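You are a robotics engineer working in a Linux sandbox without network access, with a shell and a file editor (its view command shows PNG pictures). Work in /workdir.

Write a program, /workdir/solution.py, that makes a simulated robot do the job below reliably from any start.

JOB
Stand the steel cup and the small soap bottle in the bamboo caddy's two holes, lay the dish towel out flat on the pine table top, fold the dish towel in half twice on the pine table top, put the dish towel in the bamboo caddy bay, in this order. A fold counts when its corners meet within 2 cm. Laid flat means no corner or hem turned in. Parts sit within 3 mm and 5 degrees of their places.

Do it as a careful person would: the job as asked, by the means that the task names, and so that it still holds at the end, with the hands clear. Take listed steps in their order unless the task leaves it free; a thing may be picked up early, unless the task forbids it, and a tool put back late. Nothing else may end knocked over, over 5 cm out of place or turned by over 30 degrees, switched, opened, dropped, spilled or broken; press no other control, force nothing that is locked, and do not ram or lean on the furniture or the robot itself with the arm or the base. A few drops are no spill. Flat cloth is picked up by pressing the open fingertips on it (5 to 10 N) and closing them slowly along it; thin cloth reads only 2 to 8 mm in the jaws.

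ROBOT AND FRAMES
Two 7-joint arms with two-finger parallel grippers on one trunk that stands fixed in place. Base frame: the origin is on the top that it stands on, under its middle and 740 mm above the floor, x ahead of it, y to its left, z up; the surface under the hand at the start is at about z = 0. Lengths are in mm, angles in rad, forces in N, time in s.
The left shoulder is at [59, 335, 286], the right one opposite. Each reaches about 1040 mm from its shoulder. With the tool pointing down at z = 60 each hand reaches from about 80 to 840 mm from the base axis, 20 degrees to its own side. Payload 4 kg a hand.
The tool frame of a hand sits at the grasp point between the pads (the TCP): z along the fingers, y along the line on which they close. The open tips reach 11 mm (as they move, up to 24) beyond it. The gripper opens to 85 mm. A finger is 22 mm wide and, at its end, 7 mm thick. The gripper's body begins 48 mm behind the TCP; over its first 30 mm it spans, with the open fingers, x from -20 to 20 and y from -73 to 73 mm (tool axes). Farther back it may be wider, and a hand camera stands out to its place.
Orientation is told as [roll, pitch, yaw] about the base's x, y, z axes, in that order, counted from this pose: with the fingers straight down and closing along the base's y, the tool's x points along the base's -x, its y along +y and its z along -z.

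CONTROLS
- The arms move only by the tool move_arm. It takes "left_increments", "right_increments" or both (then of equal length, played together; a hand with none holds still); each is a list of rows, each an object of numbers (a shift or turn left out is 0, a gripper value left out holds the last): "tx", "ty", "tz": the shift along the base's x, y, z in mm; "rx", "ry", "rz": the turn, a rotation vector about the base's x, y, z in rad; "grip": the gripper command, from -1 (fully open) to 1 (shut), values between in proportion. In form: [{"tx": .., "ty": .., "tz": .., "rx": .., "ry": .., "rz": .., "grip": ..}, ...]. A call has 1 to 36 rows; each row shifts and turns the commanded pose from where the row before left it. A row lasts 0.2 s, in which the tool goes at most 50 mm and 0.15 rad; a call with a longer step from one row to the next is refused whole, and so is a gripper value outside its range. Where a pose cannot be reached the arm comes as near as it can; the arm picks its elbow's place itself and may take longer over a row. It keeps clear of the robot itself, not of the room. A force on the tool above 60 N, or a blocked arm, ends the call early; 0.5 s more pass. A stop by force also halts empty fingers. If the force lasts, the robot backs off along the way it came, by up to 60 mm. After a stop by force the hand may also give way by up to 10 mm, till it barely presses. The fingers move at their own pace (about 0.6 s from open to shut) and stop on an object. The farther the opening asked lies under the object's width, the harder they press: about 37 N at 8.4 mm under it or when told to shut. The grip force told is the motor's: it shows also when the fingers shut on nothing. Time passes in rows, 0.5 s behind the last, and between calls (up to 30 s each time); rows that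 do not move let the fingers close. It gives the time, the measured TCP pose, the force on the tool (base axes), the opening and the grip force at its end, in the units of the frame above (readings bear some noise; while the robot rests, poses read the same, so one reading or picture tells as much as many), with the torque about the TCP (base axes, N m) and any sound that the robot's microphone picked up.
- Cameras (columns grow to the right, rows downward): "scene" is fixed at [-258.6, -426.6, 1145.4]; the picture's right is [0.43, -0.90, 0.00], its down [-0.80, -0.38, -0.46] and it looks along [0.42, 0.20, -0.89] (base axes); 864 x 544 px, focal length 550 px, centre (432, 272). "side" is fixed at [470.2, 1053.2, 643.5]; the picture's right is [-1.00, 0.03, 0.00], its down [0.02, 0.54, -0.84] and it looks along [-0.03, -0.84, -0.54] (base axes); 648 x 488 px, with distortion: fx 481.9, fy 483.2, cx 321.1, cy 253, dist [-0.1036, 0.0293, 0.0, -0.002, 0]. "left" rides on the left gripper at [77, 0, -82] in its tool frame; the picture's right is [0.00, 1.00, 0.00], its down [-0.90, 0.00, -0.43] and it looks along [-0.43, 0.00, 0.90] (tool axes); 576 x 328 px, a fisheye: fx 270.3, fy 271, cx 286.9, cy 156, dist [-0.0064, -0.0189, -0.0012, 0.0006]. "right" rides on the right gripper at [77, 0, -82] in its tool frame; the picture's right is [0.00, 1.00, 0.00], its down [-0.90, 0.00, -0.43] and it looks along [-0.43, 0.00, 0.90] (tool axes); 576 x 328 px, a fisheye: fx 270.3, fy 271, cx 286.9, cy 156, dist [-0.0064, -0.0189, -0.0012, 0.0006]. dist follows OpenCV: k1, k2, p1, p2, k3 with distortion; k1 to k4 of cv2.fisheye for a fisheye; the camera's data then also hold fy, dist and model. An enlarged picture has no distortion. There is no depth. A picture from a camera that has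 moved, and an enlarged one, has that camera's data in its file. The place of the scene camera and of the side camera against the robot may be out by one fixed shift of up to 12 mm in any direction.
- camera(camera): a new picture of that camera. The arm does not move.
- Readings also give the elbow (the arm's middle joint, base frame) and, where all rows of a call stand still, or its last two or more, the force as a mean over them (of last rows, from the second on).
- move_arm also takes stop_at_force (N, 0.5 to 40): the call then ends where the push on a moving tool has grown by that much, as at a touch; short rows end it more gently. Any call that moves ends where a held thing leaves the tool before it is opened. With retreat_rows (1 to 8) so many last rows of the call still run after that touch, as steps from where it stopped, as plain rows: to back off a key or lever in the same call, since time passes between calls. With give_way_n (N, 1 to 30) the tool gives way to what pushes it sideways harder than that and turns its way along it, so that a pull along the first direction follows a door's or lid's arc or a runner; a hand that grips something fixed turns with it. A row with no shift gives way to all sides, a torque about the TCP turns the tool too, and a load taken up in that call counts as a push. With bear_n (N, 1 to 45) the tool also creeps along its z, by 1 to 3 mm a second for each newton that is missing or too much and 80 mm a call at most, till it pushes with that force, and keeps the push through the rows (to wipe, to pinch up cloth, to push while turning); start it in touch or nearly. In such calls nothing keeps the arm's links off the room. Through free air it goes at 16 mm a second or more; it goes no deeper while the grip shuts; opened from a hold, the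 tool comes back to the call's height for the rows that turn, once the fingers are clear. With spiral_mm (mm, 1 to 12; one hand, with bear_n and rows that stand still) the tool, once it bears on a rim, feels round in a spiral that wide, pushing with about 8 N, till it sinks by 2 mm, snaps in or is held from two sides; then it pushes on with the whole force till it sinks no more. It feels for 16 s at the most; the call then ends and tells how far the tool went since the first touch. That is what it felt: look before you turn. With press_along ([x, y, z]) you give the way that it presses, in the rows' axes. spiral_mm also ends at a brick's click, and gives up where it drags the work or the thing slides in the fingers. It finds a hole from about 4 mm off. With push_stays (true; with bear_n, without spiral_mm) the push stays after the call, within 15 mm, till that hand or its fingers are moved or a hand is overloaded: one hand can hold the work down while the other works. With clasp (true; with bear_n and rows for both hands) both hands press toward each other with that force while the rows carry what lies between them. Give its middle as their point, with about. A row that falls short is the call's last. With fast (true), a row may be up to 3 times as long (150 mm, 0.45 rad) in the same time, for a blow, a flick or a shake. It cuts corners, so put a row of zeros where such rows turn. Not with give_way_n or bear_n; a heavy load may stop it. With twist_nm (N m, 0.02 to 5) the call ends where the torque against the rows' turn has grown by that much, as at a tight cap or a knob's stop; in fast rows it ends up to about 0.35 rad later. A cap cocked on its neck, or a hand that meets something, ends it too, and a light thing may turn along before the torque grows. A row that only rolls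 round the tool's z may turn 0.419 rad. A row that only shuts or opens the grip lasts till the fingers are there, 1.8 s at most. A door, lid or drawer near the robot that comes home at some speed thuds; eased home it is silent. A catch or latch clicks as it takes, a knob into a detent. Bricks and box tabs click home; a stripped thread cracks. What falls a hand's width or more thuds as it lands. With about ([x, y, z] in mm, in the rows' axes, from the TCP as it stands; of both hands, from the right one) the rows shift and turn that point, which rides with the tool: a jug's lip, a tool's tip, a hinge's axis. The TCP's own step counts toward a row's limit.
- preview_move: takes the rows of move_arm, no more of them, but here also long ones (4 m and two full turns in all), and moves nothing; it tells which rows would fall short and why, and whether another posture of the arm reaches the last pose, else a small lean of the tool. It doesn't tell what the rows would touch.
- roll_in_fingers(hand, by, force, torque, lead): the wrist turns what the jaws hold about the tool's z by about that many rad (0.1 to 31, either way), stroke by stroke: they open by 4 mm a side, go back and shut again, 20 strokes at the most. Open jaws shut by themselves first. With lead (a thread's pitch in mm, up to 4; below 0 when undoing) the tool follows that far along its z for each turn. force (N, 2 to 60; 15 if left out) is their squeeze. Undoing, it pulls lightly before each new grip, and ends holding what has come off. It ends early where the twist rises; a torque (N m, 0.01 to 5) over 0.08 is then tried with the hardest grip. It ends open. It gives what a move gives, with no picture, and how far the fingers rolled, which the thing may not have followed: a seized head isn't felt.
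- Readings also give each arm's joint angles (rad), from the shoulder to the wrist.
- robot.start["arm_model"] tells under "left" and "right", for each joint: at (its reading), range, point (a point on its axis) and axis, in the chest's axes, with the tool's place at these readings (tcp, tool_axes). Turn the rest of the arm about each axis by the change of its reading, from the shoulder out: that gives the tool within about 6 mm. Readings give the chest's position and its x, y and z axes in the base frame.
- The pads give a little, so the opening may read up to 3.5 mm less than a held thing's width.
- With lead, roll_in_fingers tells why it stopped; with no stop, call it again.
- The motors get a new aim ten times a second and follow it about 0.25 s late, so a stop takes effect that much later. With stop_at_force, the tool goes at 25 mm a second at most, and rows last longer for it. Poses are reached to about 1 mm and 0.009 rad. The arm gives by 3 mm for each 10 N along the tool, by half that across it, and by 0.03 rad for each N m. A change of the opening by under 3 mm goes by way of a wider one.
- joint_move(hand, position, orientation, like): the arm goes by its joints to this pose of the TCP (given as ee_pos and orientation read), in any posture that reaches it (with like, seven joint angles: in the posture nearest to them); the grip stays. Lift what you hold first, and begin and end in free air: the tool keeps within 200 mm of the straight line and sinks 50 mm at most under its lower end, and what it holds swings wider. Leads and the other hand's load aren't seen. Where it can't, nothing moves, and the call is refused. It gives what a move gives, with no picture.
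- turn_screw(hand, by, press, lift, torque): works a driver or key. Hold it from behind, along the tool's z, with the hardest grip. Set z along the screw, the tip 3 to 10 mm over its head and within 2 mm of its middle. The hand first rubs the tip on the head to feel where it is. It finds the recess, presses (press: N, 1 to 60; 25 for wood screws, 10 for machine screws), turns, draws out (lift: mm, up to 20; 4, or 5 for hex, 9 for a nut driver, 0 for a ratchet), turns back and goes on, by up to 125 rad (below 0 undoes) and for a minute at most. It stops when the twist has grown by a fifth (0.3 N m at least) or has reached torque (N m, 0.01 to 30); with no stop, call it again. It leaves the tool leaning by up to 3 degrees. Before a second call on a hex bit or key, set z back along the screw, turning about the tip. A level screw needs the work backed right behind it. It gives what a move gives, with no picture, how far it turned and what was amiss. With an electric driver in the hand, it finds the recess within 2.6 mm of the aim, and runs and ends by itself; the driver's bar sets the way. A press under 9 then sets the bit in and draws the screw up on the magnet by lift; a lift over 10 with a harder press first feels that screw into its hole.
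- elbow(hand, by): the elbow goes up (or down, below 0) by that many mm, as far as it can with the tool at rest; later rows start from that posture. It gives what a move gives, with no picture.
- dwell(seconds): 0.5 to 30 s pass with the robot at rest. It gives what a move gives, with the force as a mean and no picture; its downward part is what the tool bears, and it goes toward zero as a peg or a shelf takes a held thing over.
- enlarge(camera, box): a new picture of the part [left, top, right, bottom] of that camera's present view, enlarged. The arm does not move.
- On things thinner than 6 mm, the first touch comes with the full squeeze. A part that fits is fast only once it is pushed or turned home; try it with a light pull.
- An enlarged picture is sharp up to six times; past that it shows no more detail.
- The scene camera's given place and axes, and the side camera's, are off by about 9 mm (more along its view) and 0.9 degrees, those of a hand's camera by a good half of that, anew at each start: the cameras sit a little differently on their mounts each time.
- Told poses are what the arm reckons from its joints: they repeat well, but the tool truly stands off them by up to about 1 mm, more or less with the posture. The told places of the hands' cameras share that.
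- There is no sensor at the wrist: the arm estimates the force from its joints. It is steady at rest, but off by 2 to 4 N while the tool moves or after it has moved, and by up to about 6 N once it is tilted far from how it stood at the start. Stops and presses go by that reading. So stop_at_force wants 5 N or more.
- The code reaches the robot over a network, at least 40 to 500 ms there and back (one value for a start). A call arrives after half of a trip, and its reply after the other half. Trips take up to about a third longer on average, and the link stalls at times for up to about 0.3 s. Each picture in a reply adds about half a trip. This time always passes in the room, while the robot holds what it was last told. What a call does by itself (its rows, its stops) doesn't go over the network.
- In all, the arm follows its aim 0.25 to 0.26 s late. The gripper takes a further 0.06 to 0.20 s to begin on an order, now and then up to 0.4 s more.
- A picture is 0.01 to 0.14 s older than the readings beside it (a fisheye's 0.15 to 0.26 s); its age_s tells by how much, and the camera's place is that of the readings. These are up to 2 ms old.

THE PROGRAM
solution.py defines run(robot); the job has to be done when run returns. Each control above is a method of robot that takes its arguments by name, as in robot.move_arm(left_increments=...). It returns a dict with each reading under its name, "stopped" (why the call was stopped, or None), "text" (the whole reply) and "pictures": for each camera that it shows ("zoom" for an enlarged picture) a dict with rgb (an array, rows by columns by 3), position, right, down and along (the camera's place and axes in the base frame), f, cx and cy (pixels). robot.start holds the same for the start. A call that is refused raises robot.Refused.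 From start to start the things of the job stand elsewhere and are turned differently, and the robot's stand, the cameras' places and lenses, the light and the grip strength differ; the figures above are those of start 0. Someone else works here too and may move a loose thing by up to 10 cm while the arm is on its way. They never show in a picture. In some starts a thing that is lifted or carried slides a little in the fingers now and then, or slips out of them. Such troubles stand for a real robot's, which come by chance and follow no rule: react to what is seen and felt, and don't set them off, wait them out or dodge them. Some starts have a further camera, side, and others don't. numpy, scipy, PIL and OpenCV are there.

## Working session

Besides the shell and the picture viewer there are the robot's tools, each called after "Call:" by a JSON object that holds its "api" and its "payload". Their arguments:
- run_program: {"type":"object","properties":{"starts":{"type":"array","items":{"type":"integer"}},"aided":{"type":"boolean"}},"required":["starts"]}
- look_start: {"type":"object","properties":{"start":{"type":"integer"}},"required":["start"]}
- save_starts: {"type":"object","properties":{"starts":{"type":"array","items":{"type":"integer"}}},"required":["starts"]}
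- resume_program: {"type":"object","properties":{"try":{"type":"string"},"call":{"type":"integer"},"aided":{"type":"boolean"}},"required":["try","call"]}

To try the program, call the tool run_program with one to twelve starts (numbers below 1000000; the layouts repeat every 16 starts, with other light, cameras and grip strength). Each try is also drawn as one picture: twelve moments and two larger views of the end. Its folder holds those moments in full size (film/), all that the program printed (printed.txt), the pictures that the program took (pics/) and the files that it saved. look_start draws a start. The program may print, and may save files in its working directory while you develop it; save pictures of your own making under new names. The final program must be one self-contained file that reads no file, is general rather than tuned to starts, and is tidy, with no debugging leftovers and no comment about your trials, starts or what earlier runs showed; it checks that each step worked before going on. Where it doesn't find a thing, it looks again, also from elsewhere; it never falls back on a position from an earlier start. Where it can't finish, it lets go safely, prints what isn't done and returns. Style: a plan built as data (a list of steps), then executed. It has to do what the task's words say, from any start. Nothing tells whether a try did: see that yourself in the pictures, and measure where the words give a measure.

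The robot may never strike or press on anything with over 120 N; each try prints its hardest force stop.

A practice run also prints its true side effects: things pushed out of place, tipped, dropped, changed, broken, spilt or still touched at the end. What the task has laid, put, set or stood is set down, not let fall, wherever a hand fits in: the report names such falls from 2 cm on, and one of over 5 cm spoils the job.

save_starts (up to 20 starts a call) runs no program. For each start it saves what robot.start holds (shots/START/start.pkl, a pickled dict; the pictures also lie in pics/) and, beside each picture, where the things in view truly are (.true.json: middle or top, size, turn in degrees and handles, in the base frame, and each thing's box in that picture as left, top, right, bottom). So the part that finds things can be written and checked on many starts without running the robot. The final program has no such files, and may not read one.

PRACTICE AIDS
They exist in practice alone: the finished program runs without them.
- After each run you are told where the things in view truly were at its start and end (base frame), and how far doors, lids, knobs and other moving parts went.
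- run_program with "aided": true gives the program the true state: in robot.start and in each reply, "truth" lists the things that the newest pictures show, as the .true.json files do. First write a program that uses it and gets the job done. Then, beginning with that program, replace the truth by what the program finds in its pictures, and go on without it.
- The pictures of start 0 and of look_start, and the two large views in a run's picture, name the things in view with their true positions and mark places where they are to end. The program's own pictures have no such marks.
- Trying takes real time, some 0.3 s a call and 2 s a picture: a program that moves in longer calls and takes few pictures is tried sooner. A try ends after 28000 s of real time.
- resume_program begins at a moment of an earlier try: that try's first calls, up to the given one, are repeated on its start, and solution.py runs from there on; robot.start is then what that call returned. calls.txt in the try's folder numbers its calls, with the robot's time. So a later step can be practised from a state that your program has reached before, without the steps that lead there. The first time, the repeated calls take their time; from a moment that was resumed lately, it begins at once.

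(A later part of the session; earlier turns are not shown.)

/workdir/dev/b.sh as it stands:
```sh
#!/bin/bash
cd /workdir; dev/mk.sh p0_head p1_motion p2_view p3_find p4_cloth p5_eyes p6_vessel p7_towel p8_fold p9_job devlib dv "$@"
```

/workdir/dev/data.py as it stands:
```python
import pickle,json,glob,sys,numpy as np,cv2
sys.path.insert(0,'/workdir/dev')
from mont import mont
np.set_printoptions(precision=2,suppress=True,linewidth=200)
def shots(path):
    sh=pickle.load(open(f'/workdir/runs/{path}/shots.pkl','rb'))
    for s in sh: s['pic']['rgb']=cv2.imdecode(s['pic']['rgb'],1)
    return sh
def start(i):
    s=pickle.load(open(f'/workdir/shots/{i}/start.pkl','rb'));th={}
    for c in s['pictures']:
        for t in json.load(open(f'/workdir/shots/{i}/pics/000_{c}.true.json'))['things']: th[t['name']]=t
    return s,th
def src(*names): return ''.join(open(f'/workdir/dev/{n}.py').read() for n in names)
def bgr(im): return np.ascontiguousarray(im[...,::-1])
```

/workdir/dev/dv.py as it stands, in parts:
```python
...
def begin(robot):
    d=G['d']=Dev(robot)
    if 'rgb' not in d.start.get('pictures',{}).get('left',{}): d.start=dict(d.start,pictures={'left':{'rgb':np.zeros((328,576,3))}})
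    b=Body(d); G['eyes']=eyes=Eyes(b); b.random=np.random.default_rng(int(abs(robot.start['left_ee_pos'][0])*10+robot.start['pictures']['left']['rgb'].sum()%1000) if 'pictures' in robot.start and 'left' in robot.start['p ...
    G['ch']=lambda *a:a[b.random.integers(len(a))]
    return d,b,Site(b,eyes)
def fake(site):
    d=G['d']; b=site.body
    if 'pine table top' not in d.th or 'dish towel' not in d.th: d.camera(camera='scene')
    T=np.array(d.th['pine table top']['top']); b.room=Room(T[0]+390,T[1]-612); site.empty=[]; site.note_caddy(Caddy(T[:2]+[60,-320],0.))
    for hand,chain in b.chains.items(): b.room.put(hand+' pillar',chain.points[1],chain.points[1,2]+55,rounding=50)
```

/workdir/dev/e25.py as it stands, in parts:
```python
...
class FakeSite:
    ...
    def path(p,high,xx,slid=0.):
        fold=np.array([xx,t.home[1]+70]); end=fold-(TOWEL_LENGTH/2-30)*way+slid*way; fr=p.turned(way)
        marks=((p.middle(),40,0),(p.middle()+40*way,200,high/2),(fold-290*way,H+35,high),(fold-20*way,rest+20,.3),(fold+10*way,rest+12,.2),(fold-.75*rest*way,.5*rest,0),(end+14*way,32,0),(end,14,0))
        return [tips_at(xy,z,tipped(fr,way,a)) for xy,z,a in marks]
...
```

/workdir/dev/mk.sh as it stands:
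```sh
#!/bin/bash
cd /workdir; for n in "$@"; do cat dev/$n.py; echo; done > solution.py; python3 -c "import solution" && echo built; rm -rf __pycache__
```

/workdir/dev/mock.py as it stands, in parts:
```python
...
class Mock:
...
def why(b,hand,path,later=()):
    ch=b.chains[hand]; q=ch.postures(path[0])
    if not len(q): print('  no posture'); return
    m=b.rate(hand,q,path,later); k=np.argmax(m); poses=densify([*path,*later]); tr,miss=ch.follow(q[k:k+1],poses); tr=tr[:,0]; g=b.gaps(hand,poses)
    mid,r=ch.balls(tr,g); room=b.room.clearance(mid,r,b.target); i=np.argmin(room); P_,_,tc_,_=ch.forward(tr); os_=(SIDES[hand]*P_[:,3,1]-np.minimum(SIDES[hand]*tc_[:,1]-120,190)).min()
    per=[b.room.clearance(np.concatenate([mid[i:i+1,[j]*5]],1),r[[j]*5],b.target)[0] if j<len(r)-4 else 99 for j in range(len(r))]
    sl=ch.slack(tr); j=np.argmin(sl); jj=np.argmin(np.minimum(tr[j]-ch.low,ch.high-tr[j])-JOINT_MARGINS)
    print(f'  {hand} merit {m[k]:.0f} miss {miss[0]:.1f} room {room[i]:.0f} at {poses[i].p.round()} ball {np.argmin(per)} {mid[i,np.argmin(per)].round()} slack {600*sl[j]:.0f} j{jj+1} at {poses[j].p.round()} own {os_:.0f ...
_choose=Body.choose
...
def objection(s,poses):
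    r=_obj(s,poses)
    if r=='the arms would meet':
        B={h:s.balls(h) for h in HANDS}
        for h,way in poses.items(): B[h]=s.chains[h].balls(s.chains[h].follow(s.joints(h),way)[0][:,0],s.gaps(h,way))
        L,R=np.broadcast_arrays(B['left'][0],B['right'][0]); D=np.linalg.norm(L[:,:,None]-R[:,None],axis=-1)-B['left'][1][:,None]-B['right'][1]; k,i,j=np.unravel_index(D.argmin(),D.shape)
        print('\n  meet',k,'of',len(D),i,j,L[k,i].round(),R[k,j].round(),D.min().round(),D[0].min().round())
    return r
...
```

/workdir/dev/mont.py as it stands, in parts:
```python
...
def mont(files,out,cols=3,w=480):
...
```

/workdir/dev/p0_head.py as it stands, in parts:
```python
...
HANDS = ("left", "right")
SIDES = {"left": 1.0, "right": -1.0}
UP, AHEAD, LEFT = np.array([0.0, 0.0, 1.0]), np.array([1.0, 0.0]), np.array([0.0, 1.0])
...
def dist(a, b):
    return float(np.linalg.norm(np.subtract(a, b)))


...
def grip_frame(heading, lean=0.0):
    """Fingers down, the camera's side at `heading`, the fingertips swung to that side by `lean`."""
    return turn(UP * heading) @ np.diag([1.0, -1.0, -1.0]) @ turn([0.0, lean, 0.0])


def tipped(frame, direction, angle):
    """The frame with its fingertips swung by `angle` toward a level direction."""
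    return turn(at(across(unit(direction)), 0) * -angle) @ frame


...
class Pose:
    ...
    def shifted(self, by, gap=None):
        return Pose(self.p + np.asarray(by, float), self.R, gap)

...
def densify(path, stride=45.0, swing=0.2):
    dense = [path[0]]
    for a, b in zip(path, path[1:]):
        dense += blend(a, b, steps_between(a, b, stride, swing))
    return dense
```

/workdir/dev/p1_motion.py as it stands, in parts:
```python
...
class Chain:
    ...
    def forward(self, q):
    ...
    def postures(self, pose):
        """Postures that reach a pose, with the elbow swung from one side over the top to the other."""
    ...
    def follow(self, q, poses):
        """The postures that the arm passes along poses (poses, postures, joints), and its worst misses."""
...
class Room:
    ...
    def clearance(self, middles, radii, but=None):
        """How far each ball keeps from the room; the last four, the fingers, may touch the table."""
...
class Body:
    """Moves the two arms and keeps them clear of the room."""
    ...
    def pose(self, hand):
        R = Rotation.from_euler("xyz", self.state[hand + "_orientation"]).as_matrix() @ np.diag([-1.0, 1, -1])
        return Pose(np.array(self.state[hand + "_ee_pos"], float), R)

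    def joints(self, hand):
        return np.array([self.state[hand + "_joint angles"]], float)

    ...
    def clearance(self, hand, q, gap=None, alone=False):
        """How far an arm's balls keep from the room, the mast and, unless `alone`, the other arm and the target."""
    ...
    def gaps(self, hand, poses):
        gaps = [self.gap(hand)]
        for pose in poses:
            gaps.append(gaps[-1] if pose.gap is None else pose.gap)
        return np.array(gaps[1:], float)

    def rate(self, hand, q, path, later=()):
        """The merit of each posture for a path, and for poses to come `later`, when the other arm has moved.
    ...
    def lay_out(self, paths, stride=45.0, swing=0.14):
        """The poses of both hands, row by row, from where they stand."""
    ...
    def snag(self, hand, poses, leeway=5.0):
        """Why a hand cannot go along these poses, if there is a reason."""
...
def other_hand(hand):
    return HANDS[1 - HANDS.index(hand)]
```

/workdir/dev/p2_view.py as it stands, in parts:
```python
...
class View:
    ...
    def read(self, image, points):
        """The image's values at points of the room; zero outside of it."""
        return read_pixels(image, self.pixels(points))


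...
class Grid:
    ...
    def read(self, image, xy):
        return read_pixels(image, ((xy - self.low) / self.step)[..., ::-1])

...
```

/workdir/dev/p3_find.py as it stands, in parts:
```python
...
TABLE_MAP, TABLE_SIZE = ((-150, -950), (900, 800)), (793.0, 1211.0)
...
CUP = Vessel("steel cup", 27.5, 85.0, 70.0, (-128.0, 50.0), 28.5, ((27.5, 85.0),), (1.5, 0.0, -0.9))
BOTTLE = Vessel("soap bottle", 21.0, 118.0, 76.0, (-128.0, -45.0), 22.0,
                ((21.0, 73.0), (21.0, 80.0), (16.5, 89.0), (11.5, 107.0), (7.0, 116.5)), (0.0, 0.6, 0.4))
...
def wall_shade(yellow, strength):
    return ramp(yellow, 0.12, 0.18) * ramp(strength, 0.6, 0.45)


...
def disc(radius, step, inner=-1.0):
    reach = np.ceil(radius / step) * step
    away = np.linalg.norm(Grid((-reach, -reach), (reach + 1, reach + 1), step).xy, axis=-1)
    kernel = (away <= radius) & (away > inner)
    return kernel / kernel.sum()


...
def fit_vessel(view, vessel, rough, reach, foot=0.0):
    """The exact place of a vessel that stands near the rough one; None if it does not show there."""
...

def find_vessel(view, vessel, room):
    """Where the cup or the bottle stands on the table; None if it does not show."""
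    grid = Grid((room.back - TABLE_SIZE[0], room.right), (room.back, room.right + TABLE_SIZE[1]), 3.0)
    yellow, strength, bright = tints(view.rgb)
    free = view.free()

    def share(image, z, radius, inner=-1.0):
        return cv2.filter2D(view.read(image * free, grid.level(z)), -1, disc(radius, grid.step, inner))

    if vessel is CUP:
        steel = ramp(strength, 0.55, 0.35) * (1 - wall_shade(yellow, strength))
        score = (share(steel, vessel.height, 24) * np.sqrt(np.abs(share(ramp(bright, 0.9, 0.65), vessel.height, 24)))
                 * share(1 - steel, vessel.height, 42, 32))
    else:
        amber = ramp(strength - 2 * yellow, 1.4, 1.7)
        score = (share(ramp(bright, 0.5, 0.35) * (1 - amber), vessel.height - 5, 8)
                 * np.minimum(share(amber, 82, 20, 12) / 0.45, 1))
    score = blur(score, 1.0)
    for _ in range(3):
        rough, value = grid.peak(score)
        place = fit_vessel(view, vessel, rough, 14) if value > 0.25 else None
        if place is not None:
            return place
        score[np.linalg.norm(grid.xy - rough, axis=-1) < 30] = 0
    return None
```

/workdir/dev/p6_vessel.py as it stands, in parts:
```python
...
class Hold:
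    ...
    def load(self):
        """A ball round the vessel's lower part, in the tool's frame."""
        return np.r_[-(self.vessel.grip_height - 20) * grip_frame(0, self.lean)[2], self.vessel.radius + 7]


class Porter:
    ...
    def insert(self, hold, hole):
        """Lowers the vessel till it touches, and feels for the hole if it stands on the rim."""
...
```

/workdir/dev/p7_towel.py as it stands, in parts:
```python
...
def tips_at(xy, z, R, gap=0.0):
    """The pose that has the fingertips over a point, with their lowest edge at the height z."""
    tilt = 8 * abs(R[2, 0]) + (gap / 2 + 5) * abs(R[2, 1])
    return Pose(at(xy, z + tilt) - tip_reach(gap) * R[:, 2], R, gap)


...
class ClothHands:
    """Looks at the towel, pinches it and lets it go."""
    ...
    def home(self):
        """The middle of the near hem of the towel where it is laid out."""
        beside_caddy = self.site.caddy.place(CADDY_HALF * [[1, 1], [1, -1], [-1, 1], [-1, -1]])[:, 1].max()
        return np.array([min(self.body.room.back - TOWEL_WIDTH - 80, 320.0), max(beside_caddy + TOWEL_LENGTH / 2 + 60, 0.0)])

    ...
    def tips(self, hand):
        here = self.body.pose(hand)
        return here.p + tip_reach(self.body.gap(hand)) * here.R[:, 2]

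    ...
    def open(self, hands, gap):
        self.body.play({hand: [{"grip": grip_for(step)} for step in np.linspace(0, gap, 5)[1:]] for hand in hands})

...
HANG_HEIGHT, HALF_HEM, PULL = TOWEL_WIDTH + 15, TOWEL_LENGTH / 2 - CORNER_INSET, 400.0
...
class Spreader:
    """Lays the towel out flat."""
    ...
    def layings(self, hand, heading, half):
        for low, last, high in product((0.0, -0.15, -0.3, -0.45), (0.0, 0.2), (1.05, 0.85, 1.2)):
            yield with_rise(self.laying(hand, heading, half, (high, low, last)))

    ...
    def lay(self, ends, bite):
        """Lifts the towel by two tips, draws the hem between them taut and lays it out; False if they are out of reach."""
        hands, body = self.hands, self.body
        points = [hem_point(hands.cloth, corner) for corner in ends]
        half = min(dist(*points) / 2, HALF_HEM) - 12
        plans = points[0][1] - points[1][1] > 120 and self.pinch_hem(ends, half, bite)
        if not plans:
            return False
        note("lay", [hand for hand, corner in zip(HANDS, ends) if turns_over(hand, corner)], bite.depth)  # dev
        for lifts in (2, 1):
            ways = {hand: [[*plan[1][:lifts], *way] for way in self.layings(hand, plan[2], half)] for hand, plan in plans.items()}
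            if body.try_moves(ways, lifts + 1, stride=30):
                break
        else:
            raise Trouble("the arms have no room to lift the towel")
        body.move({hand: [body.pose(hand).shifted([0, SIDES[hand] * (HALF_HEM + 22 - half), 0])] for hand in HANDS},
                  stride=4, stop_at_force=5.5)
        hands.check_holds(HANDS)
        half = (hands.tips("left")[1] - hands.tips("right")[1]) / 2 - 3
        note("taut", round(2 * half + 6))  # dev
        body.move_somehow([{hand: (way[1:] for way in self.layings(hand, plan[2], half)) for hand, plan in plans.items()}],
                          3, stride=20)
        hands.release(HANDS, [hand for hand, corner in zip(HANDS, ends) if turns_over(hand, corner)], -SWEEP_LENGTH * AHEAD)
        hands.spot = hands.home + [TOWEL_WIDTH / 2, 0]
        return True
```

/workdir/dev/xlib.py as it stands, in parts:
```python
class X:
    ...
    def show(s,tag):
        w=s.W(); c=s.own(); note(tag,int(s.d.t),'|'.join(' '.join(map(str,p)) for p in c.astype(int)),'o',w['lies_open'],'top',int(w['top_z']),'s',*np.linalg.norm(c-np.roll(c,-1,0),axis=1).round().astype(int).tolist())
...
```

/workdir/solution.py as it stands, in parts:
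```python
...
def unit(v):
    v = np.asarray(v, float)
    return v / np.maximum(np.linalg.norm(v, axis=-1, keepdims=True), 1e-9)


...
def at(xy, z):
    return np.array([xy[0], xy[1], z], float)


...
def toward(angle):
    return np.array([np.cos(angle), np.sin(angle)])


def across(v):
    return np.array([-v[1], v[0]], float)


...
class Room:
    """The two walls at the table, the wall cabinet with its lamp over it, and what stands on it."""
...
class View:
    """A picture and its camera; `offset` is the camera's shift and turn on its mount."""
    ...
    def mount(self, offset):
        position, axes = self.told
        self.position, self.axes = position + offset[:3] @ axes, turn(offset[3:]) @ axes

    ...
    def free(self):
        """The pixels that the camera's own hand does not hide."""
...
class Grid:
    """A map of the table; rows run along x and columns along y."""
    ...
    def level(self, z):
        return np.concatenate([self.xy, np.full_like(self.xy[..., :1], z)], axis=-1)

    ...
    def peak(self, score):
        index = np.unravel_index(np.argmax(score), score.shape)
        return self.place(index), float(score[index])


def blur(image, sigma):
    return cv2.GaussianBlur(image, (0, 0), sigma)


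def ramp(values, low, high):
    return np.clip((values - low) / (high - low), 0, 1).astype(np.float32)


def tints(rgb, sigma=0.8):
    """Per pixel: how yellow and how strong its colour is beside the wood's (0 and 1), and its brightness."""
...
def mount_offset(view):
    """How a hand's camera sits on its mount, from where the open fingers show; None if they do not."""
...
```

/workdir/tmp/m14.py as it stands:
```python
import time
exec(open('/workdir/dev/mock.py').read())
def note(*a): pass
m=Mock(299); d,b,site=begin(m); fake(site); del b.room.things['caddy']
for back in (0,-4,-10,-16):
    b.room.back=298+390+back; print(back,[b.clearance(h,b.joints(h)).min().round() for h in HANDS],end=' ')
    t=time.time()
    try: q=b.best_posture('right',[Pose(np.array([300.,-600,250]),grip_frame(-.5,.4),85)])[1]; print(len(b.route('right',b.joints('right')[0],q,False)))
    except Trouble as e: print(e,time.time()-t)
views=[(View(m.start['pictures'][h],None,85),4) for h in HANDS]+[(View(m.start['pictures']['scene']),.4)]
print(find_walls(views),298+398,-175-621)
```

```bash
cd /workdir; sed -i 's/room=b.room.clearance(mid,r,b.target); i=np.argmin(room)/per_=b.room.clearance(mid,r,b.target); room=per_.min(1); i=np.argmin(room)/; s/^    per=\[b.room.*$/    per=per_[i]/; s/\[:len(densify(path))\].min()/[:len(densify(path))].min()/' dev/mock.py; dev/b.sh e39; python3 tmp/m14.py
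cat > tmp/m15.py <<'E'
import pickle
exec(open('/workdir/dev/mock.py').read())
def note(*a): pass
Body.objection=_obj
for run in ('047_start295','047_start297','047_start294'):
    L=pickle.load(open(f'/workdir/runs/{run}/log.pkl','rb')); k=int(run[9:]); m=Mock(k%16); d,b,site=begin(m); fake(site); hands=ClothHands(site); sp=Spreader(hands)
    N=open(f'/workdir/runs/{run}/notes.txt').read().splitlines(); last=0
    for n,l in enumerate(N):
        if l.startswith('== '): last=int(l.split('@')[1].split()[0])
        if 'no room to lift' in l:
            i=next(i for i in range(last,len(L)) if 'bear_n' in L[i]['kw'])+1; b.state=L[i]['state']; print(run,i,N[n-1])
            for h in HANDS:
                P=b.pose(h); print('  ',h,P.p.round(),b.joints(h)[0].round(2),'clear',b.clearance(h,b.joints(h)).min().round(), 'R',P.R[:,0].round(1),P.R[:,2].round(1))
            half=min(dist(hands.tips('left'),hands.tips('right'))/2,HALF_HEM)-12
            W={}
            for h in HANDS:
                P=b.pose(h); other=b.pose(other_hand(h))
                # heading: keep camera toward/away from the other hand
                heading=-SIDES[h]*np.pi/2*np.sign(P.R[:2,0]@(other.p-P.p)[:2])
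                for over in (np.array([b.room.back-70,hands.home[1]]),np.array([b.room.back-250,hands.home[1]])):
                    lifted=tips_at(over+[0,SIDES[h]*half],HANG_HEIGHT,tipped(grip_frame(heading),AHEAD,.9))
                    ways=[[P.shifted(40*UP),lifted,*w] for w in sp.layings(h,heading,half)]
                    sn=[b.snag(h,densify([P,*w]),1.) for w in ways]; print('     ',h,over.round(),round(heading,1),sum(s is None for s in sn),list(dict.fromkeys(sn))[:3])
                    if None in sn: W[h]=ways[sn.index(None)]
            if len(W)==2: print('      both',objection(b,b.lay_out(W)))
E
python3 tmp/m15.py 2>&1 | cut -c1-260
```

```text
built
0 [np.float64(-9.0), np.float64(-14.0)] 2
-4 [np.float64(-11.0), np.float64(-16.0)] 2
-10 [np.float64(-12.0), np.float64(-20.0)] 2
-16 [np.float64(-13.0), np.float64(-24.0)] 2
[694.0, -798.0] 696 -796
047_start295 140 lay ['left', 'right'] 42
   left [550. 178.  34.] [ 0.62  0.92  0.79  1.7  -1.08  1.02  2.22] clear 36.0 R [ 0.  -1.   0.2] [ 0.  -0.2 -1. ]
   right [ 551. -164.   34.] [ 0.85  1.    0.95  1.6  -0.92  1.04 -1.18] clear 31.0 R [ 0. -1. -0.] [-0.  0. -1.]
      left [568.  24.] -1.6 0 ['the left arm would touch something near [550. 179. 158.]', 'the left arm would touch something near [309. 179.  26.]', 'the left arm would touch something near [251. 179.  31.]']
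      left [388.  24.] -1.6 0 ['the left arm would touch something near [309. 179.  26.]', 'the left arm would touch something near [247. 179.  26.]', 'the left arm would touch something near [251. 179.  31.]']
      right [568.  24.] -1.6 24 [None]
      right [388.  24.] -1.6 24 [None]
047_start295 202 lay ['left', 'right'] 42
   left [550. 184.  35.] [ 0.66  0.9   0.83  1.84 -1.26  0.94  2.07] clear 38.0 R [ 0.3 -0.9  0.3] [ 0.1 -0.3 -1. ]
   right [ 549. -156.   34.] [ 0.86  1.    0.94  1.61 -0.93  1.03 -1.23] clear 35.0 R [-0. -1. -0.] [ 0.  0. -1.]
      left [568.  24.] -1.6 16 ['the left arm would touch something near [354. 178.  50.]', None, 'the left arm would touch something near [309. 178.  26.]']
      left [388.  24.] -1.6 0 ['the left arm would touch something near [309. 178.  26.]', 'the left arm would touch something near [524. 183. 111.]', 'the left arm would touch something near [251. 178.  31.]']
      right [568.  24.] -1.6 24 [None]
      right [388.  24.] -1.6 24 [None]
      both the left arm would touch something near [550. 182. 146.]
047_start295 267 lay ['left', 'right'] 42
   left [545. 163.  35.] [ 0.67  0.9   0.82  1.8  -1.22  0.97  2.13] clear 42.0 R [ 0.2 -0.9  0.3] [ 0.1 -0.3 -1. ]
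   right [ 505. -149.   36.] [0.79 0.98 0.35 1.39 0.09 1.14 0.81] clear 51.0 R [ 0.1  0.9 -0.5] [-0.1 -0.5 -0.9]
      left [568.  24.] -1.6 19 [None, 'the left arm would touch something near [309. 171.  26.]', 'the left arm would touch something near [251. 171.  31.]']
      left [388.  24.] -1.6 0 ['the left arm would touch something near [309. 171.  26.]', 'the left arm would touch something near [520. 165. 111.]', 'the left arm would touch something near [251. 171.  31.]']
      right [568.  24.] 1.6 0 ['the right arm would touch something near [ 520. -141.  159.]', 'the right arm would touch something near [ 309. -124.   32.]', 'the right arm would touch something near [ 251. -124.   66.]']
      right [388.  24.] 1.6 4 ['the right arm would touch something near [ 332. -124.   41.]', 'the right arm would touch something near [ 309. -124.   32.]', None]
      both the left arm would touch something near [546. 165. 138.]
047_start297 135 lay ['left', 'right'] 42
   left [483. 351.  37.] [-0.59  1.32 -1.41  1.78  1.35  1.62 -0.01] clear 30.0 R [ 0.4 -0.9 -0.2] [-0.1  0.2 -1. ]
   right [556. 144.  34.] [ 0.54  1.11 -0.24  0.96 -0.08  0.98  1.28] clear 30.0 R [-0.3  0.9  0.3] [-0.1  0.3 -1. ]
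      left [618.   0.] -1.6 24 [None]
      left [438.   0.] -1.6 0 ['the left arm would touch something near [419.  97. 325.]']
      right [618.   0.] 1.6 0 ['the right arm would touch something near [359. -97.  32.]', 'the right hand would fall short', 'the right arm would touch something near [301. -97.  66.]']
      right [438.   0.] 1.6 0 ['the right hand would fall short', 'the right arm would touch something near [359. -97.  26.]', 'the right arm would touch something near [511.  64. 157.]']
047_start297 160 lay ['left', 'right'] 42
   left [493. 364.  33.] [-0.66  0.95 -0.95  1.87  1.01  0.9   0.44] clear 40.0 R [ 0.3 -0.9  0. ] [-0. -0. -1.]
   right [480.  46.  36.] [ 0.85  0.94 -0.01  1.31  0.29  1.    1.04] clear 49.0 R [-0.5  0.9 -0.2] [ 0.1 -0.2 -1. ]
      left [618.   0.] -1.6 0 ['the left arm would touch something near [491. 150. 145.]', 'the left arm would touch something near [492. 150. 146.]', 'the left arm would touch something near [490. 150. 144.]']
      left [438.   0.] -1.6 0 ['the left arm would touch something near [359. 150.  32.]', 'the left arm would touch something near [359. 150.  26.]', 'the left arm would touch something near [382. 150.  41.]']
      right [618.   0.] 1.6 0 ['the right hand would fall short', 'the right arm would touch something near [ 359. -150.   32.]', 'the right arm would touch something near [ 301. -150.   66.]']
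      right [438.   0.] 1.6 12 [None, 'the right arm would touch something near [ 359. -150.   32.]', 'the right arm would touch something near [ 301. -150.   66.]']
047_start297 186 lay ['left', 'right'] 42
   left [504. 370.  36.] [ 2.14 -1.18  1.88  1.89  1.1   0.98  0.68] clear 48.0 R [ 0.2 -0.9  0.2] [ 0.  -0.2 -1. ]
   right [571. 138.  33.] [ 0.71  1.21 -0.09  0.66  0.09  1.27  1.4 ] clear 60.0 R [-0.6  0.8  0. ] [-0. -0. -1.]
      left [618.   0.] -1.6 0 ['the left arm would touch something near [635. 105. 303.]', 'the left arm would touch something near [638. 105. 306.]', 'the left arm would touch something near [576. 105. 237.]']
      left [438.   0.] -1.6 10 ['the left hand would fall short', 'the left arm would touch something near [359. 105.  26.]', None]
      right [618.   0.] 1.6 2 ['the right arm would touch something near [ 359. -105.   32.]', None, 'the right arm would touch something near [ 301. -105.   66.]']
      right [438.   0.] 1.6 10 ['the right hand would fall short', 'the right arm would touch something near [ 359. -105.   26.]', None]

  meet 27 of 32 3 3 [178.  62. 589.] [157. -29. 564.] -19.0 73.0
      both the arms would meet
047_start294 336 lay [] 42
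   left [480. 455.  36.] [-1.02  1.42 -1.56  1.85  1.43  1.52  1.8 ] clear 21.0 R [-0.9 -0.5 -0. ] [ 0. -0. -1.]
   right [287. 334.  31.] [ 1.41  1.28  0.7   0.6  -0.69  1.4  -0.52] clear 21.0 R [ 0.9  0.5 -0. ] [-0. -0. -1.]
      left [668.  24.] -1.6 24 [None]
      left [488.  24.] -1.6 24 [None]
      right [668.  24.] 1.6 24 [None]
      right [488.  24.] 1.6 24 [None]

  meet 9 of 36 14 14 [398. 173. 304.] [386. 140. 319.] -6.0 31.0
      both the arms would meet
```

```bash
cd /workdir; python3 - <<'E'
s=open('tmp/m15.py').read()
a=s.index("                    sn=[b.snag"); b=s.index("            if len(W)==2")
s=s[:a]+'''                    def sc(w,q):
                        ps=densify([P,*w]); tr,miss=b.chains[h].follow(q,ps); f=b.clearance(h,tr[:,0],b.gaps(h,ps),alone=True); i,j=np.unravel_index(f.argmin(),f.shape); return round(min(f.min(),40-5*miss[0])),int(j),b.chains[h].forward(tr[i])[0][0,3].round().tolist()
                    r=[sc(w,b.joints(h)) for w in ways]; k=int(np.argmax([x[0] for x in r]))
                    Q=b.chains[h].postures(P); Q=Q[np.abs(Q-b.joints(h)).max(1)<1.2]; m=b.rate(h,Q,[P],ways[0]) if len(Q) else [-99]
                    print('     ',h,over.round(),r[k],'elbow now',b.chains[h].forward(b.joints(h))[0][0,3].round(),'best near',np.round(max(m)),b.chains[h].forward(Q[[np.argmax(m)]])[0][0,3].round() if len(Q) else '')
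'''+s[b:]
s=s.replace("for h in HANDS:\n                P=b.pose(h); print","for h in ():\n                P=b.pose(h); print")
open('tmp/m15.py','w').write(s)
E
python3 tmp/m15.py 2>&1 | cut -c1-200; for k in 291 292 297 300; do echo == $k; grep -E "^(== spread|lay|pull|fetch|TROUBLE|STEP lay)" runs/047_start$k/notes.txt | sed -E 's/== spread (#[0-9]+) @[0-9]+ ([0-9]+) .*(A[0-9.]+ box\[[^]]*\]).*/\1 t\2 \3/' | cut -c1-50 | tr '\n' ';' | cut -c1-1100; echo; done
```

```text
047_start295 140 lay ['left', 'right'] 42
      left [568.  24.] (-9, 3, [215.0, 143.0, 630.0]) elbow now [338. 138. 537.] best near -24.0 [340. 161. 551.]
      left [388.  24.] (-4, 3, [193.0, 153.0, 644.0]) elbow now [338. 138. 537.] best near -24.0 [338. 139. 538.]
      right [568.  24.] (31, 3, [191.0, -78.0, 597.0]) elbow now [303. -68. 507.] best near 23.0 [306. -79. 518.]
      right [388.  24.] (22, 3, [179.0, -104.0, 620.0]) elbow now [303. -68. 507.] best near 13.0 [302. -61. 501.]
047_start295 202 lay ['left', 'right'] 42
      left [568.  24.] (-1, 3, [203.0, 133.0, 629.0]) elbow now [328. 133. 545.] best near -23.0 [330. 162. 562.]
      left [388.  24.] (-6, 3, [246.0, 135.0, 609.0]) elbow now [328. 133. 545.] best near -23.0 [328. 138. 548.]
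      right [568.  24.] (34, 3, [187.0, -76.0, 597.0]) elbow now [299. -65. 509.] best near 26.0 [301. -75. 519.]
      right [388.  24.] (24, 3, [-144.0, -136.0, 598.0]) elbow now [299. -65. 509.] best near 13.0 [297. -57. 502.]
047_start295 267 lay ['left', 'right'] 42
      left [568.  24.] (0, 3, [202.0, 132.0, 629.0]) elbow now [325. 128. 543.] best near -16.0 [328. 154. 558.]
      left [388.  24.] (-5, 3, [245.0, 131.0, 608.0]) elbow now [325. 128. 543.] best near -16.0 [326. 131. 545.]
      right [568.  24.] (-4, 3, [210.0, -135.0, 627.0]) elbow now [310. -85. 519.] best near -22.0 [263. -15. 477.]
      right [388.  24.] (4, 3, [189.0, -134.0, 635.0]) elbow now [310. -85. 519.] best near 20.0 [295. -63. 511.]
047_start297 135 lay ['left', 'right'] 42
      left [618.   0.] (37, 20, [395.0, 382.0, 535.0]) elbow now [392. 565. 394.] best near 30.0 [392. 565. 393.]
      left [438.   0.] (-30, 3, [295.0, 364.0, 633.0]) elbow now [392. 565. 394.] best near -11.0 [396. 571. 366.]
      right [618.   0.] (-9, 3, [268.0, -196.0, 626.0]) elbow now [ 386. -141.  473.] best near 30.0 [300. -21. 440.]
      right [438.   0.] (-2, 3, [251.0, -185.0, 632.0]) elbow now [ 386. -141.  473.] best near 30.0 [315. -44. 459.]
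047_start297 160 lay ['left', 'right'] 42
      left [618.   0.] (-27, 3, [279.0, 391.0, 640.0]) elbow now [322. 546. 534.] best near 34.0 [337. 635. 371.]
      left [438.   0.] (-12, 3, [268.0, 206.0, 631.0]) elbow now [322. 546. 534.] best near 2.0 [325. 578. 499.]
      right [618.   0.] (-22, 3, [304.0, -274.0, 624.0]) elbow now [289. -78. 533.] best near 35.0 [170.  33. 469.]
      right [438.   0.] (27, 3, [246.0, -117.0, 597.0]) elbow now [289. -78. 533.] best near 35.0 [268. -60. 533.]
047_start297 186 lay ['left', 'right'] 42
      left [618.   0.] (-29, 3, [301.0, 334.0, 631.0]) elbow now [280. 647. 453.] best near -142.0 [302. 665. 366.]
      left [438.   0.] (32, 3, [205.0, 516.0, 635.0]) elbow now [280. 647. 453.] best near -19.0 [300. 649. 420.]
      right [618.   0.] (6, 3, [268.0, -153.0, 606.0]) elbow now [361. -76. 435.] best near 35.0 [296.  -2. 402.]
      right [438.   0.] (14, 3, [241.0, -149.0, 620.0]) elbow now [361. -76. 435.] best near 26.0 [302.  -8. 410.]
047_start294 336 lay [] 42
      left [668.  24.] (37, 20, [392.0, 418.0, 528.0]) elbow now [268. 689. 356.] best near 20.0 [267. 686. 375.]
      left [488.  24.] (8, 3, [318.0, 425.0, 604.0]) elbow now [268. 689. 356.] best near 3.0 [267. 686. 375.]
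      right [668.  24.] (37, 21, [128.0, -27.0, 570.0]) elbow now [133.  69. 400.] best near 21.0 [106.  80. 371.]
      right [488.  24.] (29, 3, [22.0, -30.0, 578.0]) elbow now [133.  69. 400.] best near 21.0 [133.  68. 402.]
== 291
STEP lay the towel out flat 103;#12 t114 A0.22 box[278. 155.];pull right [474. -60.];#15 t155 A0.72 box[396. 279.];lay [] 42;#19 t222 A0.94 box[421. 283.];lay ['left', 'right'] 42;#23 t290 A1.04 box[423. 304.];STEP lay the towel out flat 448;#40 t448 A0.25 box[201. 166.];fetch [ 436. -340.] [476. 121.  34.];#42 t491 A0.40 box[357. 164.];lay [] 42;#45 t556 A0.56 box[365. 282.];lay [] 42;#48 t614 A0.59 box[371. 290.];pull left [485. 446.];#50 t641 A0.70 box[369. 297.];lay [] 42;#54 t703 A0.88 box[386. 294.];lay ['left', 'right'] 42;#58 t778 A0.94 box[411. 305.];lay ['left', 'right'] 42;#63 t843 A0.83 box[396. 296.];lay ['left', 'right'] 42;#67 t911 A1.00 box[422. 296.];

== 292
STEP lay the towel out flat 138;#13 t147 A0.22 box[258. 163.];pull left [449.  90.];#15 t192 A0.75 box[414. 246.];lay [] 42;#18 t279 A0.98 box[417. 292.];lay ['left', 'right'] 42;#23 t352 A1.02 box[419. 301.];STEP lay the towel out flat 551;#40 t551 A0.26 box[216. 164.];fetch [ 398. -230.] [469. 314.  33.];#42 t598 A0.36 box[351. 153.];lay [] 42;#45 t665 A0.49 box[382. 248.];lay ['left', 'right'] 42;#50 t769 A0.51 box[433. 253.];pull left [483. 542.];#53 t808 A0.54 box[469. 227.];lay ['left', 'right'] 42;#57 t875 A0.50 box[400. 283.];pull right [479. -74.];#59 t914 A0.44 box[399. 257.];lay ['left', 'right'] 42;

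== 297
STEP lay the towel out flat 89;#11 t102 A0.22 box[263. 140.];pull right [ 462. -150.];#13 t144 A0.49 box[389. 196.];lay ['left', 'right'] 42;#18 t219 A0.49 box[427. 219.];pull left [470. 362.];#20 t253 A0.48 box[403. 223.];lay ['left', 'right'] 42;TROUBLE the arms have no room to lift the towel;#23 t313 A0.50 box[413. 231.];lay ['left', 'right'] 42;TROUBLE the arms have no room to lift the towel;#26 t366 A0.50 box[423. 227.];lay ['left', 'right'] 42;TROUBLE the arms have no room to lift the towel;#29 t419 A0.51 box[439. 217.];lay ['left'] 42;#33 t493 A0.66 box[393. 270.];lay [] 42;#36 t566 A0.77 box[400. 290.];lay [] 42;#39 t615 A0.73 box[406. 285.];lay ['left', 'right'] 42;#43 t688 A0.89 box[403. 294.];lay ['left', 'right'] 42;#47 t750 A1.00 box[418. 297.];lay ['left', 'right'] 42;#51 t820 A1.01 box[417. 296.];STEP lay the towel out flat 883;

== 300
TROUBLE the steel cup has moved;STEP lay the towel out flat 105;#14 t112 A0.21 box[270. 139.];pull left [497.  40.];#17 t155 A0.73 box[425. 232.];lay [] 42;#21 t213 A0.96 box[414. 298.];STEP lay the towel out flat 267;#25 t267 A0.59 box[424. 171.];lay [] 52;#29 t319 A0.88 box[415. 266.];lay ['left', 'right'] 42;#34 t380 A1.02 box[419. 299.];STEP lay the towel out flat 525;#51 t525 A0.26 box[213. 168.];fetch [ 460. -235.] [470. 318.  34.];#53 t560 A0.40 box[372. 162.];lay [] 42;#56 t619 A0.52 box[402. 237.];lay [] 42;#59 t672 A0.52 box[356. 268.];pull left [484. 544.];#61 t700 A0.49 box[391. 237.];lay [] 42;#64 t764 A0.51 box[376. 256.];pull left [487. 559.];#66 t803 A0.51 box[398. 248.];lay [] 42;#69 t869 A0.54 box[403. 260.];pull left [489. 561.];#72 t908 A0.56 box[377. 264.];lay ['left', 'right'] 42;
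```

```bash
cd /workdir; sed -n 1,40p tmp/ov.py | cut -c1-220; python3 tmp/ov.py 6 260 260 047.292:42,45,50,53,57 047.300:53,56,59,61,64,66,69 047.297:13,18,20 047.291:42,45,48
```

```text
exec(open('/workdir/tmp/views.py').read())
# ov.py cols size half run[:tags] : rectified survey pictures round the true centre, with true corners
cols,size,half=map(int,sys.argv[1:4]); ims=[]
for a in sys.argv[4:]:
    r,_,tags=a.partition(':'); r=r.replace('.','_start'); sh=shots(r); vs={int(n.split()[1]):(v,w) for n,v,w in towel_views([r])}
    last=None
    for k,s in enumerate(sh):
        t=s['tag']; ok=(t in tags.split(',') or str(k) in tags.split(',') or t.replace('spread','s') in tags.split(',')) if tags else t[:4] in('spre','fold','stow')
        if not ok or k not in vs: continue
        v,w=vs[k]; c=np.array(w['own_corners']); mid=(np.minimum(c[:,:2].min(0),w['centre'][:2])+np.maximum(c[:,:2].max(0),w['centre'][:2]))/2 if w['lies_open']>.4 else np.array(w['centre'][:2]); G=Grid(mid-half,mid+half
        acc=np.zeros(G.xy.shape[:2]+(3,),np.float32); wt=np.zeros(G.xy.shape[:2]+(1,),np.float32)
        for j in range(k,k-3,-1):
            if j not in vs or np.abs(np.array(vs[j][1]['own_corners'])-c).max()>2 or vs[j][0].position[2]<250: break
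            u=vs[j][0]; f=(u.read(u.free(),G.level(2))[...,None]>.99)*(wt==0); acc+=f*u.read(u.rgb,G.level(2)); wt+=f
        if not wt.any(): acc=v.read(v.rgb,G.level(2))
        im=np.clip(bgr(acc[::-1,::-1])*1.2,0,255).astype(np.uint8)[:size,:size].copy()
        P=lambda p:tuple((size-1-(np.asarray(p)[:2]-G.low)/G.step)[::-1].round().astype(int).tolist())
        for i,p in enumerate(c): cv2.circle(im,P(p),2,(255,0,0),-1); cv2.putText(im,str(i),P(p[:2]+[4,-4]),0,.5,(255,0,0),1)
        cv2.putText(im,f"{r.replace('_start','.')} {k} {t} {w['lies_open']}",(4,14),0,.45,(255,255,0),1); ims.append(im)
mont(ims,'/workdir/tmp/a.png',cols,size); print(len(ims))
18
```

View /workdir/tmp/a.png

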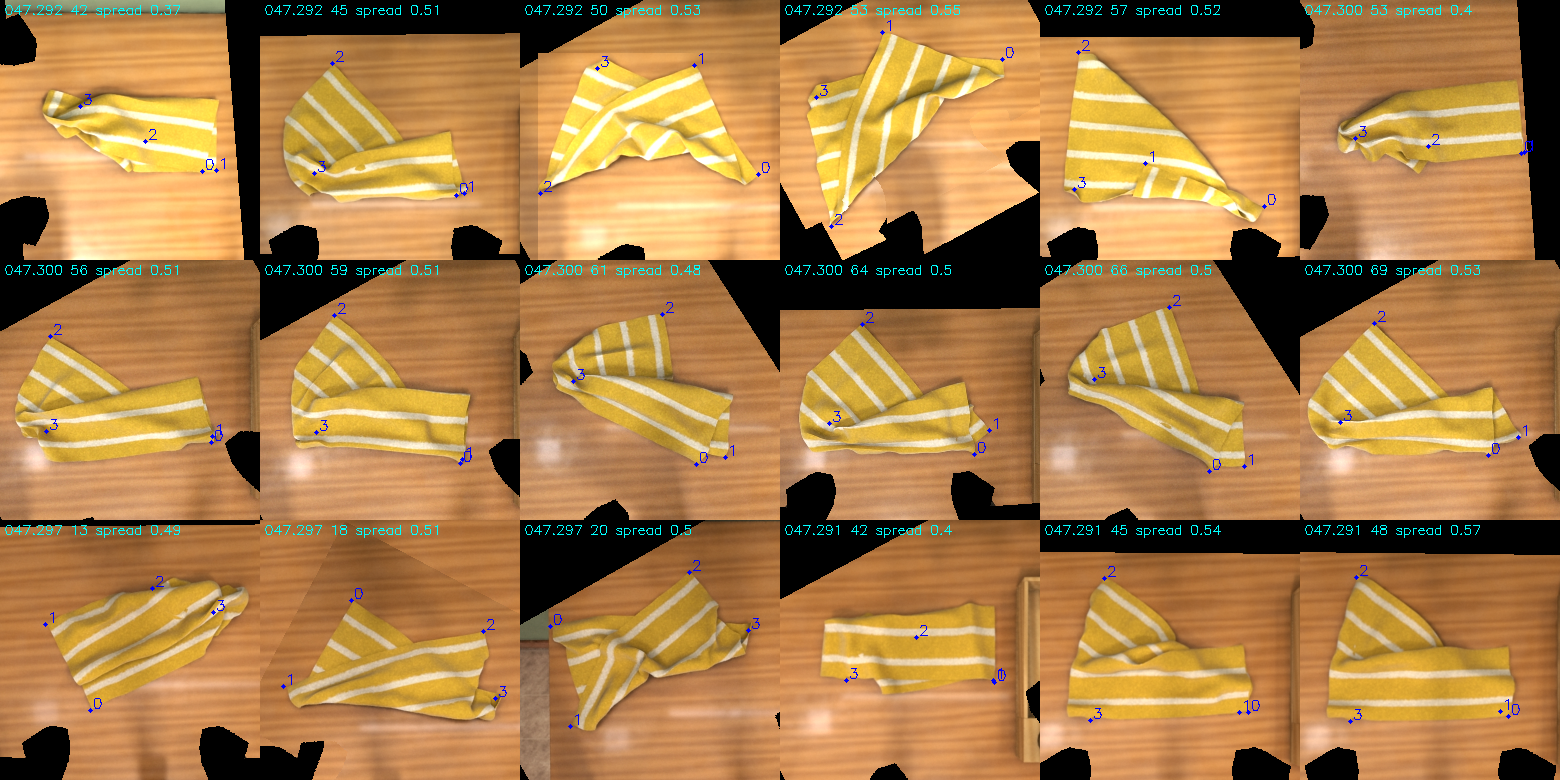

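```bash
cd /workdir; cp dev/p3_find.py dev/p3_v1.py; cp dev/p5_eyes.py dev/p5_v2.py; cp dev/p6_vessel.py dev/p6_v2.py; cp dev/p7_towel.py dev/p7_v10.py; cp dev/p8_fold.py dev/p8_v9.py
python3 - <<'E'
p='dev/p3_find.py'; s=open(p).read()
a=s.index("def find_vessel(")
s=s[:a]+'''def table_grid(room):
    return Grid((room.back - TABLE_SIZE[0], room.right), (room.back, room.right + TABLE_SIZE[1]), 3.0)


def materials(view):
    """Per pixel: how much it looks like steel or paper, like the bottle's amber, and like its black cap."""
    yellow, strength, bright = tints(view.rgb)
    amber = ramp(strength - 2 * yellow, 1.4, 1.7)
    return ramp(strength, 0.55, 0.35) * (1 - wall_shade(yellow, strength)), amber, ramp(bright, 0.5, 0.35) * (1 - amber)


def find_vessel(view, vessel, room):
    """Where the cup or the bottle stands on the table; None if it does not show."""
    grid, free, (steel, amber, black) = table_grid(room), view.free(), materials(view)

    def share(image, z, radius, inner=-1.0):
        return cv2.filter2D(view.read(image * free, grid.level(z)), -1, disc(radius, grid.step, inner))

    if vessel is CUP:
        dim = ramp(tints(view.rgb)[2], 0.9, 0.65)
        score = (share(steel, vessel.height, 24) * np.sqrt(np.abs(share(dim, vessel.height, 24)))
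                 * share(1 - steel, vessel.height, 42, 32))
    else:
        score = share(black, vessel.height - 5, 8) * np.minimum(share(amber, 82, 20, 12) / 0.45, 1)
    score = blur(score, 1.0)
    for _ in range(3):
        rough, value = grid.peak(score)
        place = fit_vessel(view, vessel, rough, 14) if value > 0.25 else None
        if place is not None:
            return place
        score[np.linalg.norm(grid.xy - rough, axis=-1) < 30] = 0
    return None


def find_fallen(views, vessel, room):
    """The middle of a vessel that lies on its side and the direction of its axis, for the bottle toward its cap; or None."""
    grid = table_grid(room)
    points, layers, weight = grid.level(vessel.radius), 0, 1e-3
    for view in views:
        steep = view.read(view.free(), points) * np.maximum(-unit(points - view.position)[..., 2], 0) ** 8
        layers, weight = layers + steep * np.array([view.read(image, points) for image in materials(view)]), weight + steep
    steel, amber, black = layers / weight
    body = steel if vessel is CUP else np.minimum(steel + amber, 1)
    offsets, half, best = Grid((-75, -75), (76, 76), grid.step).xy, vessel.height / 2, (0.0, None)

    def share(image, zone):
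        return cv2.filter2D(image, -1, zone / zone.sum())

    for axis in toward(np.radians(np.arange(0, 180 if vessel is CUP else 360, 6))).T:
        along, aside = offsets @ axis, np.abs(offsets @ across(axis))
        out = np.maximum(np.abs(along) - half, aside - vessel.radius)
        barrel = (out < 0) & (along < vessel.rings[0][1] - half)
        score = share(body, barrel) * share(1 - body, (out > 2) & (out < 12)) ** 2
        if vessel is BOTTLE:
            cap = (along > half - 22) & (out < 0) & (aside < 8)
            score *= np.minimum(share(black, cap) / 0.8, 1) * np.minimum(share(amber, barrel) / 0.25, 1)
        else:
            score *= 1 - share(amber, barrel)
        middle, value = grid.peak(score)
        if value > best[0]:
            best = (value, (middle, axis))
    note("fallen", vessel.name, round(best[0], 2), best[1] and np.round(np.r_[best[1]], 2))  # dev
    return best[1] if best[0] > 0.4 else None


def end_brightness(view, vessel, middle, axis):
    """How bright the end of a fallen vessel is that lies in the direction of the axis."""
    face = [at(middle + vessel.height / 2 * axis + y * across(axis), vessel.radius + z)
            for y, z in product(np.linspace(-0.4, 0.4, 7) * vessel.radius, repeat=2)]
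    return float(np.median(view.read(tints(view.rgb)[2], np.array(face))))
'''
open(p,'w').write(s)
E
dev/b.sh e39; cat > tmp/ff.py <<'E'
import sys; sys.path.insert(0,'/workdir/dev')
from data import *
exec(open('/workdir/solution.py').read())
import time
def note(*a): print('    ',*a)
def views(r,idx):
    S=shots(r); out=[]
    for k in idx:
        s=S[k]
        if s['kind']!='enlarge': continue
        v=View(s['pic'],gap=s['state'][s['cam']+'_finger_gap']); o=mount_offset(v); v.mount(np.zeros(6) if o is None else o); out.append((k,v,{x['name']:x for x in s['truth']}))
    return out
for r,T,ves,idx in (('047_start293',(348,-125),CUP,range(11,20)),('047_start302',(348,25),CUP,range(6,15)),('013_start26',(348,-25),BOTTLE,range(11,18)),('047_start293',(348,-125),CUP,range(3,5)),('047_start293',(348,-125),BOTTLE,range(11,20)),('013_start26',(348,-25),CUP,range(11,18))):
    room=Room(T[0]+390,T[1]-613); W=views(r,idx); print(r,ves.name,[t[n] for _,_,t in W for n in t if n[:7]==('steel b' if ves is CUP else 'small s')][0])
    t=time.time(); find_fallen([v for _,v,_ in W],ves,room); print(round(time.time()-t,1))
    for k,v,_ in W[:3]: print(k,end=''); find_fallen([v],ves,room)
E
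python3 tmp/ff.py 2>&1 | cut -c1-230
```

```text
built
047_start293 steel cup {'name': 'steel brush cup', 'centre': [361.0, -601.0, 27.0], 'size': [55.0, 55.0, 85.0], 'yaw': -116.0, 'tilt': 90, 'foot_top_z': [-5.0, 59.0]}
     fallen steel cup 0.52 [ 350.   -600.     -0.87    0.5 ]
0.7
11     fallen steel cup 0.69 [ 185.   -444.     -0.99    0.1 ]
12     fallen steel cup 0.62 [ 335.   -618.      0.5     0.87]
13     fallen steel cup 0.48 [ -55. -561.    0.    1.]
047_start302 steel cup {'name': 'steel brush cup', 'centre': [152.0, -312.0, 28.0], 'size': [55.0, 55.0, 85.0], 'yaw': 176.0, 'tilt': 90, 'foot_top_z': [-1.0, 56.0]}
     fallen steel cup 0.43 [ 155.   -306.      0.1     0.99]
0.7
6     fallen steel cup 0.61 [ 152.   -303.     -0.31    0.95]
7     fallen steel cup 0.7 [ 143.   -306.      0.1     0.99]
8     fallen steel cup 0.65 [ 149.   -303.     -0.1     0.99]
013_start26 soap bottle {'name': 'small soap bottle', 'centre': [261.0, -559.0, 20.0], 'size': [42.0, 42.0, 118.0], 'yaw': 25.0, 'tilt': 91, 'foot_top_z': [-9.0, 49.0]}
     fallen soap bottle 0.44 [ 260.   -560.     -0.41    0.91]
1.4
11     fallen soap bottle 0.49 [ 260.   -563.     -0.31    0.95]
12     fallen soap bottle 0.17 [ 257.   -545.      0.81   -0.59]
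13     fallen soap bottle 0.46 [ 257.   -560.     -0.41    0.91]
047_start293 steel cup {'name': 'steel brush cup', 'centre': [511.0, -624.0, 43.0], 'size': [55.0, 55.0, 85.0], 'yaw': -83.0, 'tilt': 0, 'foot_top_z': [0.0, 85.0]}
     fallen steel cup 0.39 [  59.   -522.      0.5     0.87]
0.5
3     fallen steel cup 0.24 [ 518.   -648.      0.95    0.31]
4     fallen steel cup 0.39 [  59.   -522.      0.5     0.87]
047_start293 soap bottle {'name': 'small soap bottle', 'centre': [326.0, -639.0, 59.0], 'size': [42.0, 42.0, 118.0], 'yaw': 171.0, 'tilt': 0, 'foot_top_z': [0.0, 118.0]}
     fallen soap bottle 0.38 [  17.   -732.      0.99    0.1 ]
1.5
11     fallen soap bottle 0.34 [ 311.   -648.     -0.41   -0.91]
12     fallen soap bottle 0.09 [ 332.   -618.      0.31    0.95]
13     fallen soap bottle 0.54 [ 323. -606.    0.    1.]
013_start26 steel cup {'name': 'steel brush cup', 'centre': [279.0, -296.0, 49.0], 'size': [55.0, 55.0, 85.0], 'yaw': -179.0, 'tilt': 0, 'foot_top_z': [6.0, 91.0]}
     fallen steel cup 0.4 [  41.   -314.      0.1     0.99]
0.6
11     fallen steel cup 0.76 [ -55. -470.    0.    1.]
12     fallen steel cup 0.62 [ 251.   -299.      0.31    0.95]
13     fallen steel cup 0.54 [ 287.   -251.      0.67    0.74]
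```

```bash
cd /workdir; cat > tmp/ff2.py <<'E'
exec(open('/workdir/tmp/ff.py').read().split("for r,T,ves")[0])
ims=[]
for r,c,z,idx in (('047_start293',(361,-601),27,(11,12,13)),('047_start302',(152,-312),27,(6,7,8)),('013_start26',(261,-559),21,(11,13))):
    G_=Grid(np.subtract(c,90),np.add(c,90),1.)
    for k,v,_ in views(r,idx):
        y,s,b=tints(v.rgb); rd=lambda im:v.read(im.astype(np.float32),G_.level(z))
        g=lambda a:np.repeat((np.clip(rd(a),0,1)*255).astype(np.uint8)[...,None],3,2)
        ims+=[bgr(np.clip(rd(v.rgb),0,255).astype(np.uint8)),g(s/1.5),g(y*2+.5),g(b/1.5)]
mont(ims,'/workdir/tmp/a.png',8,180)
E
python3 tmp/ff2.py
```

```text
(no output)
```

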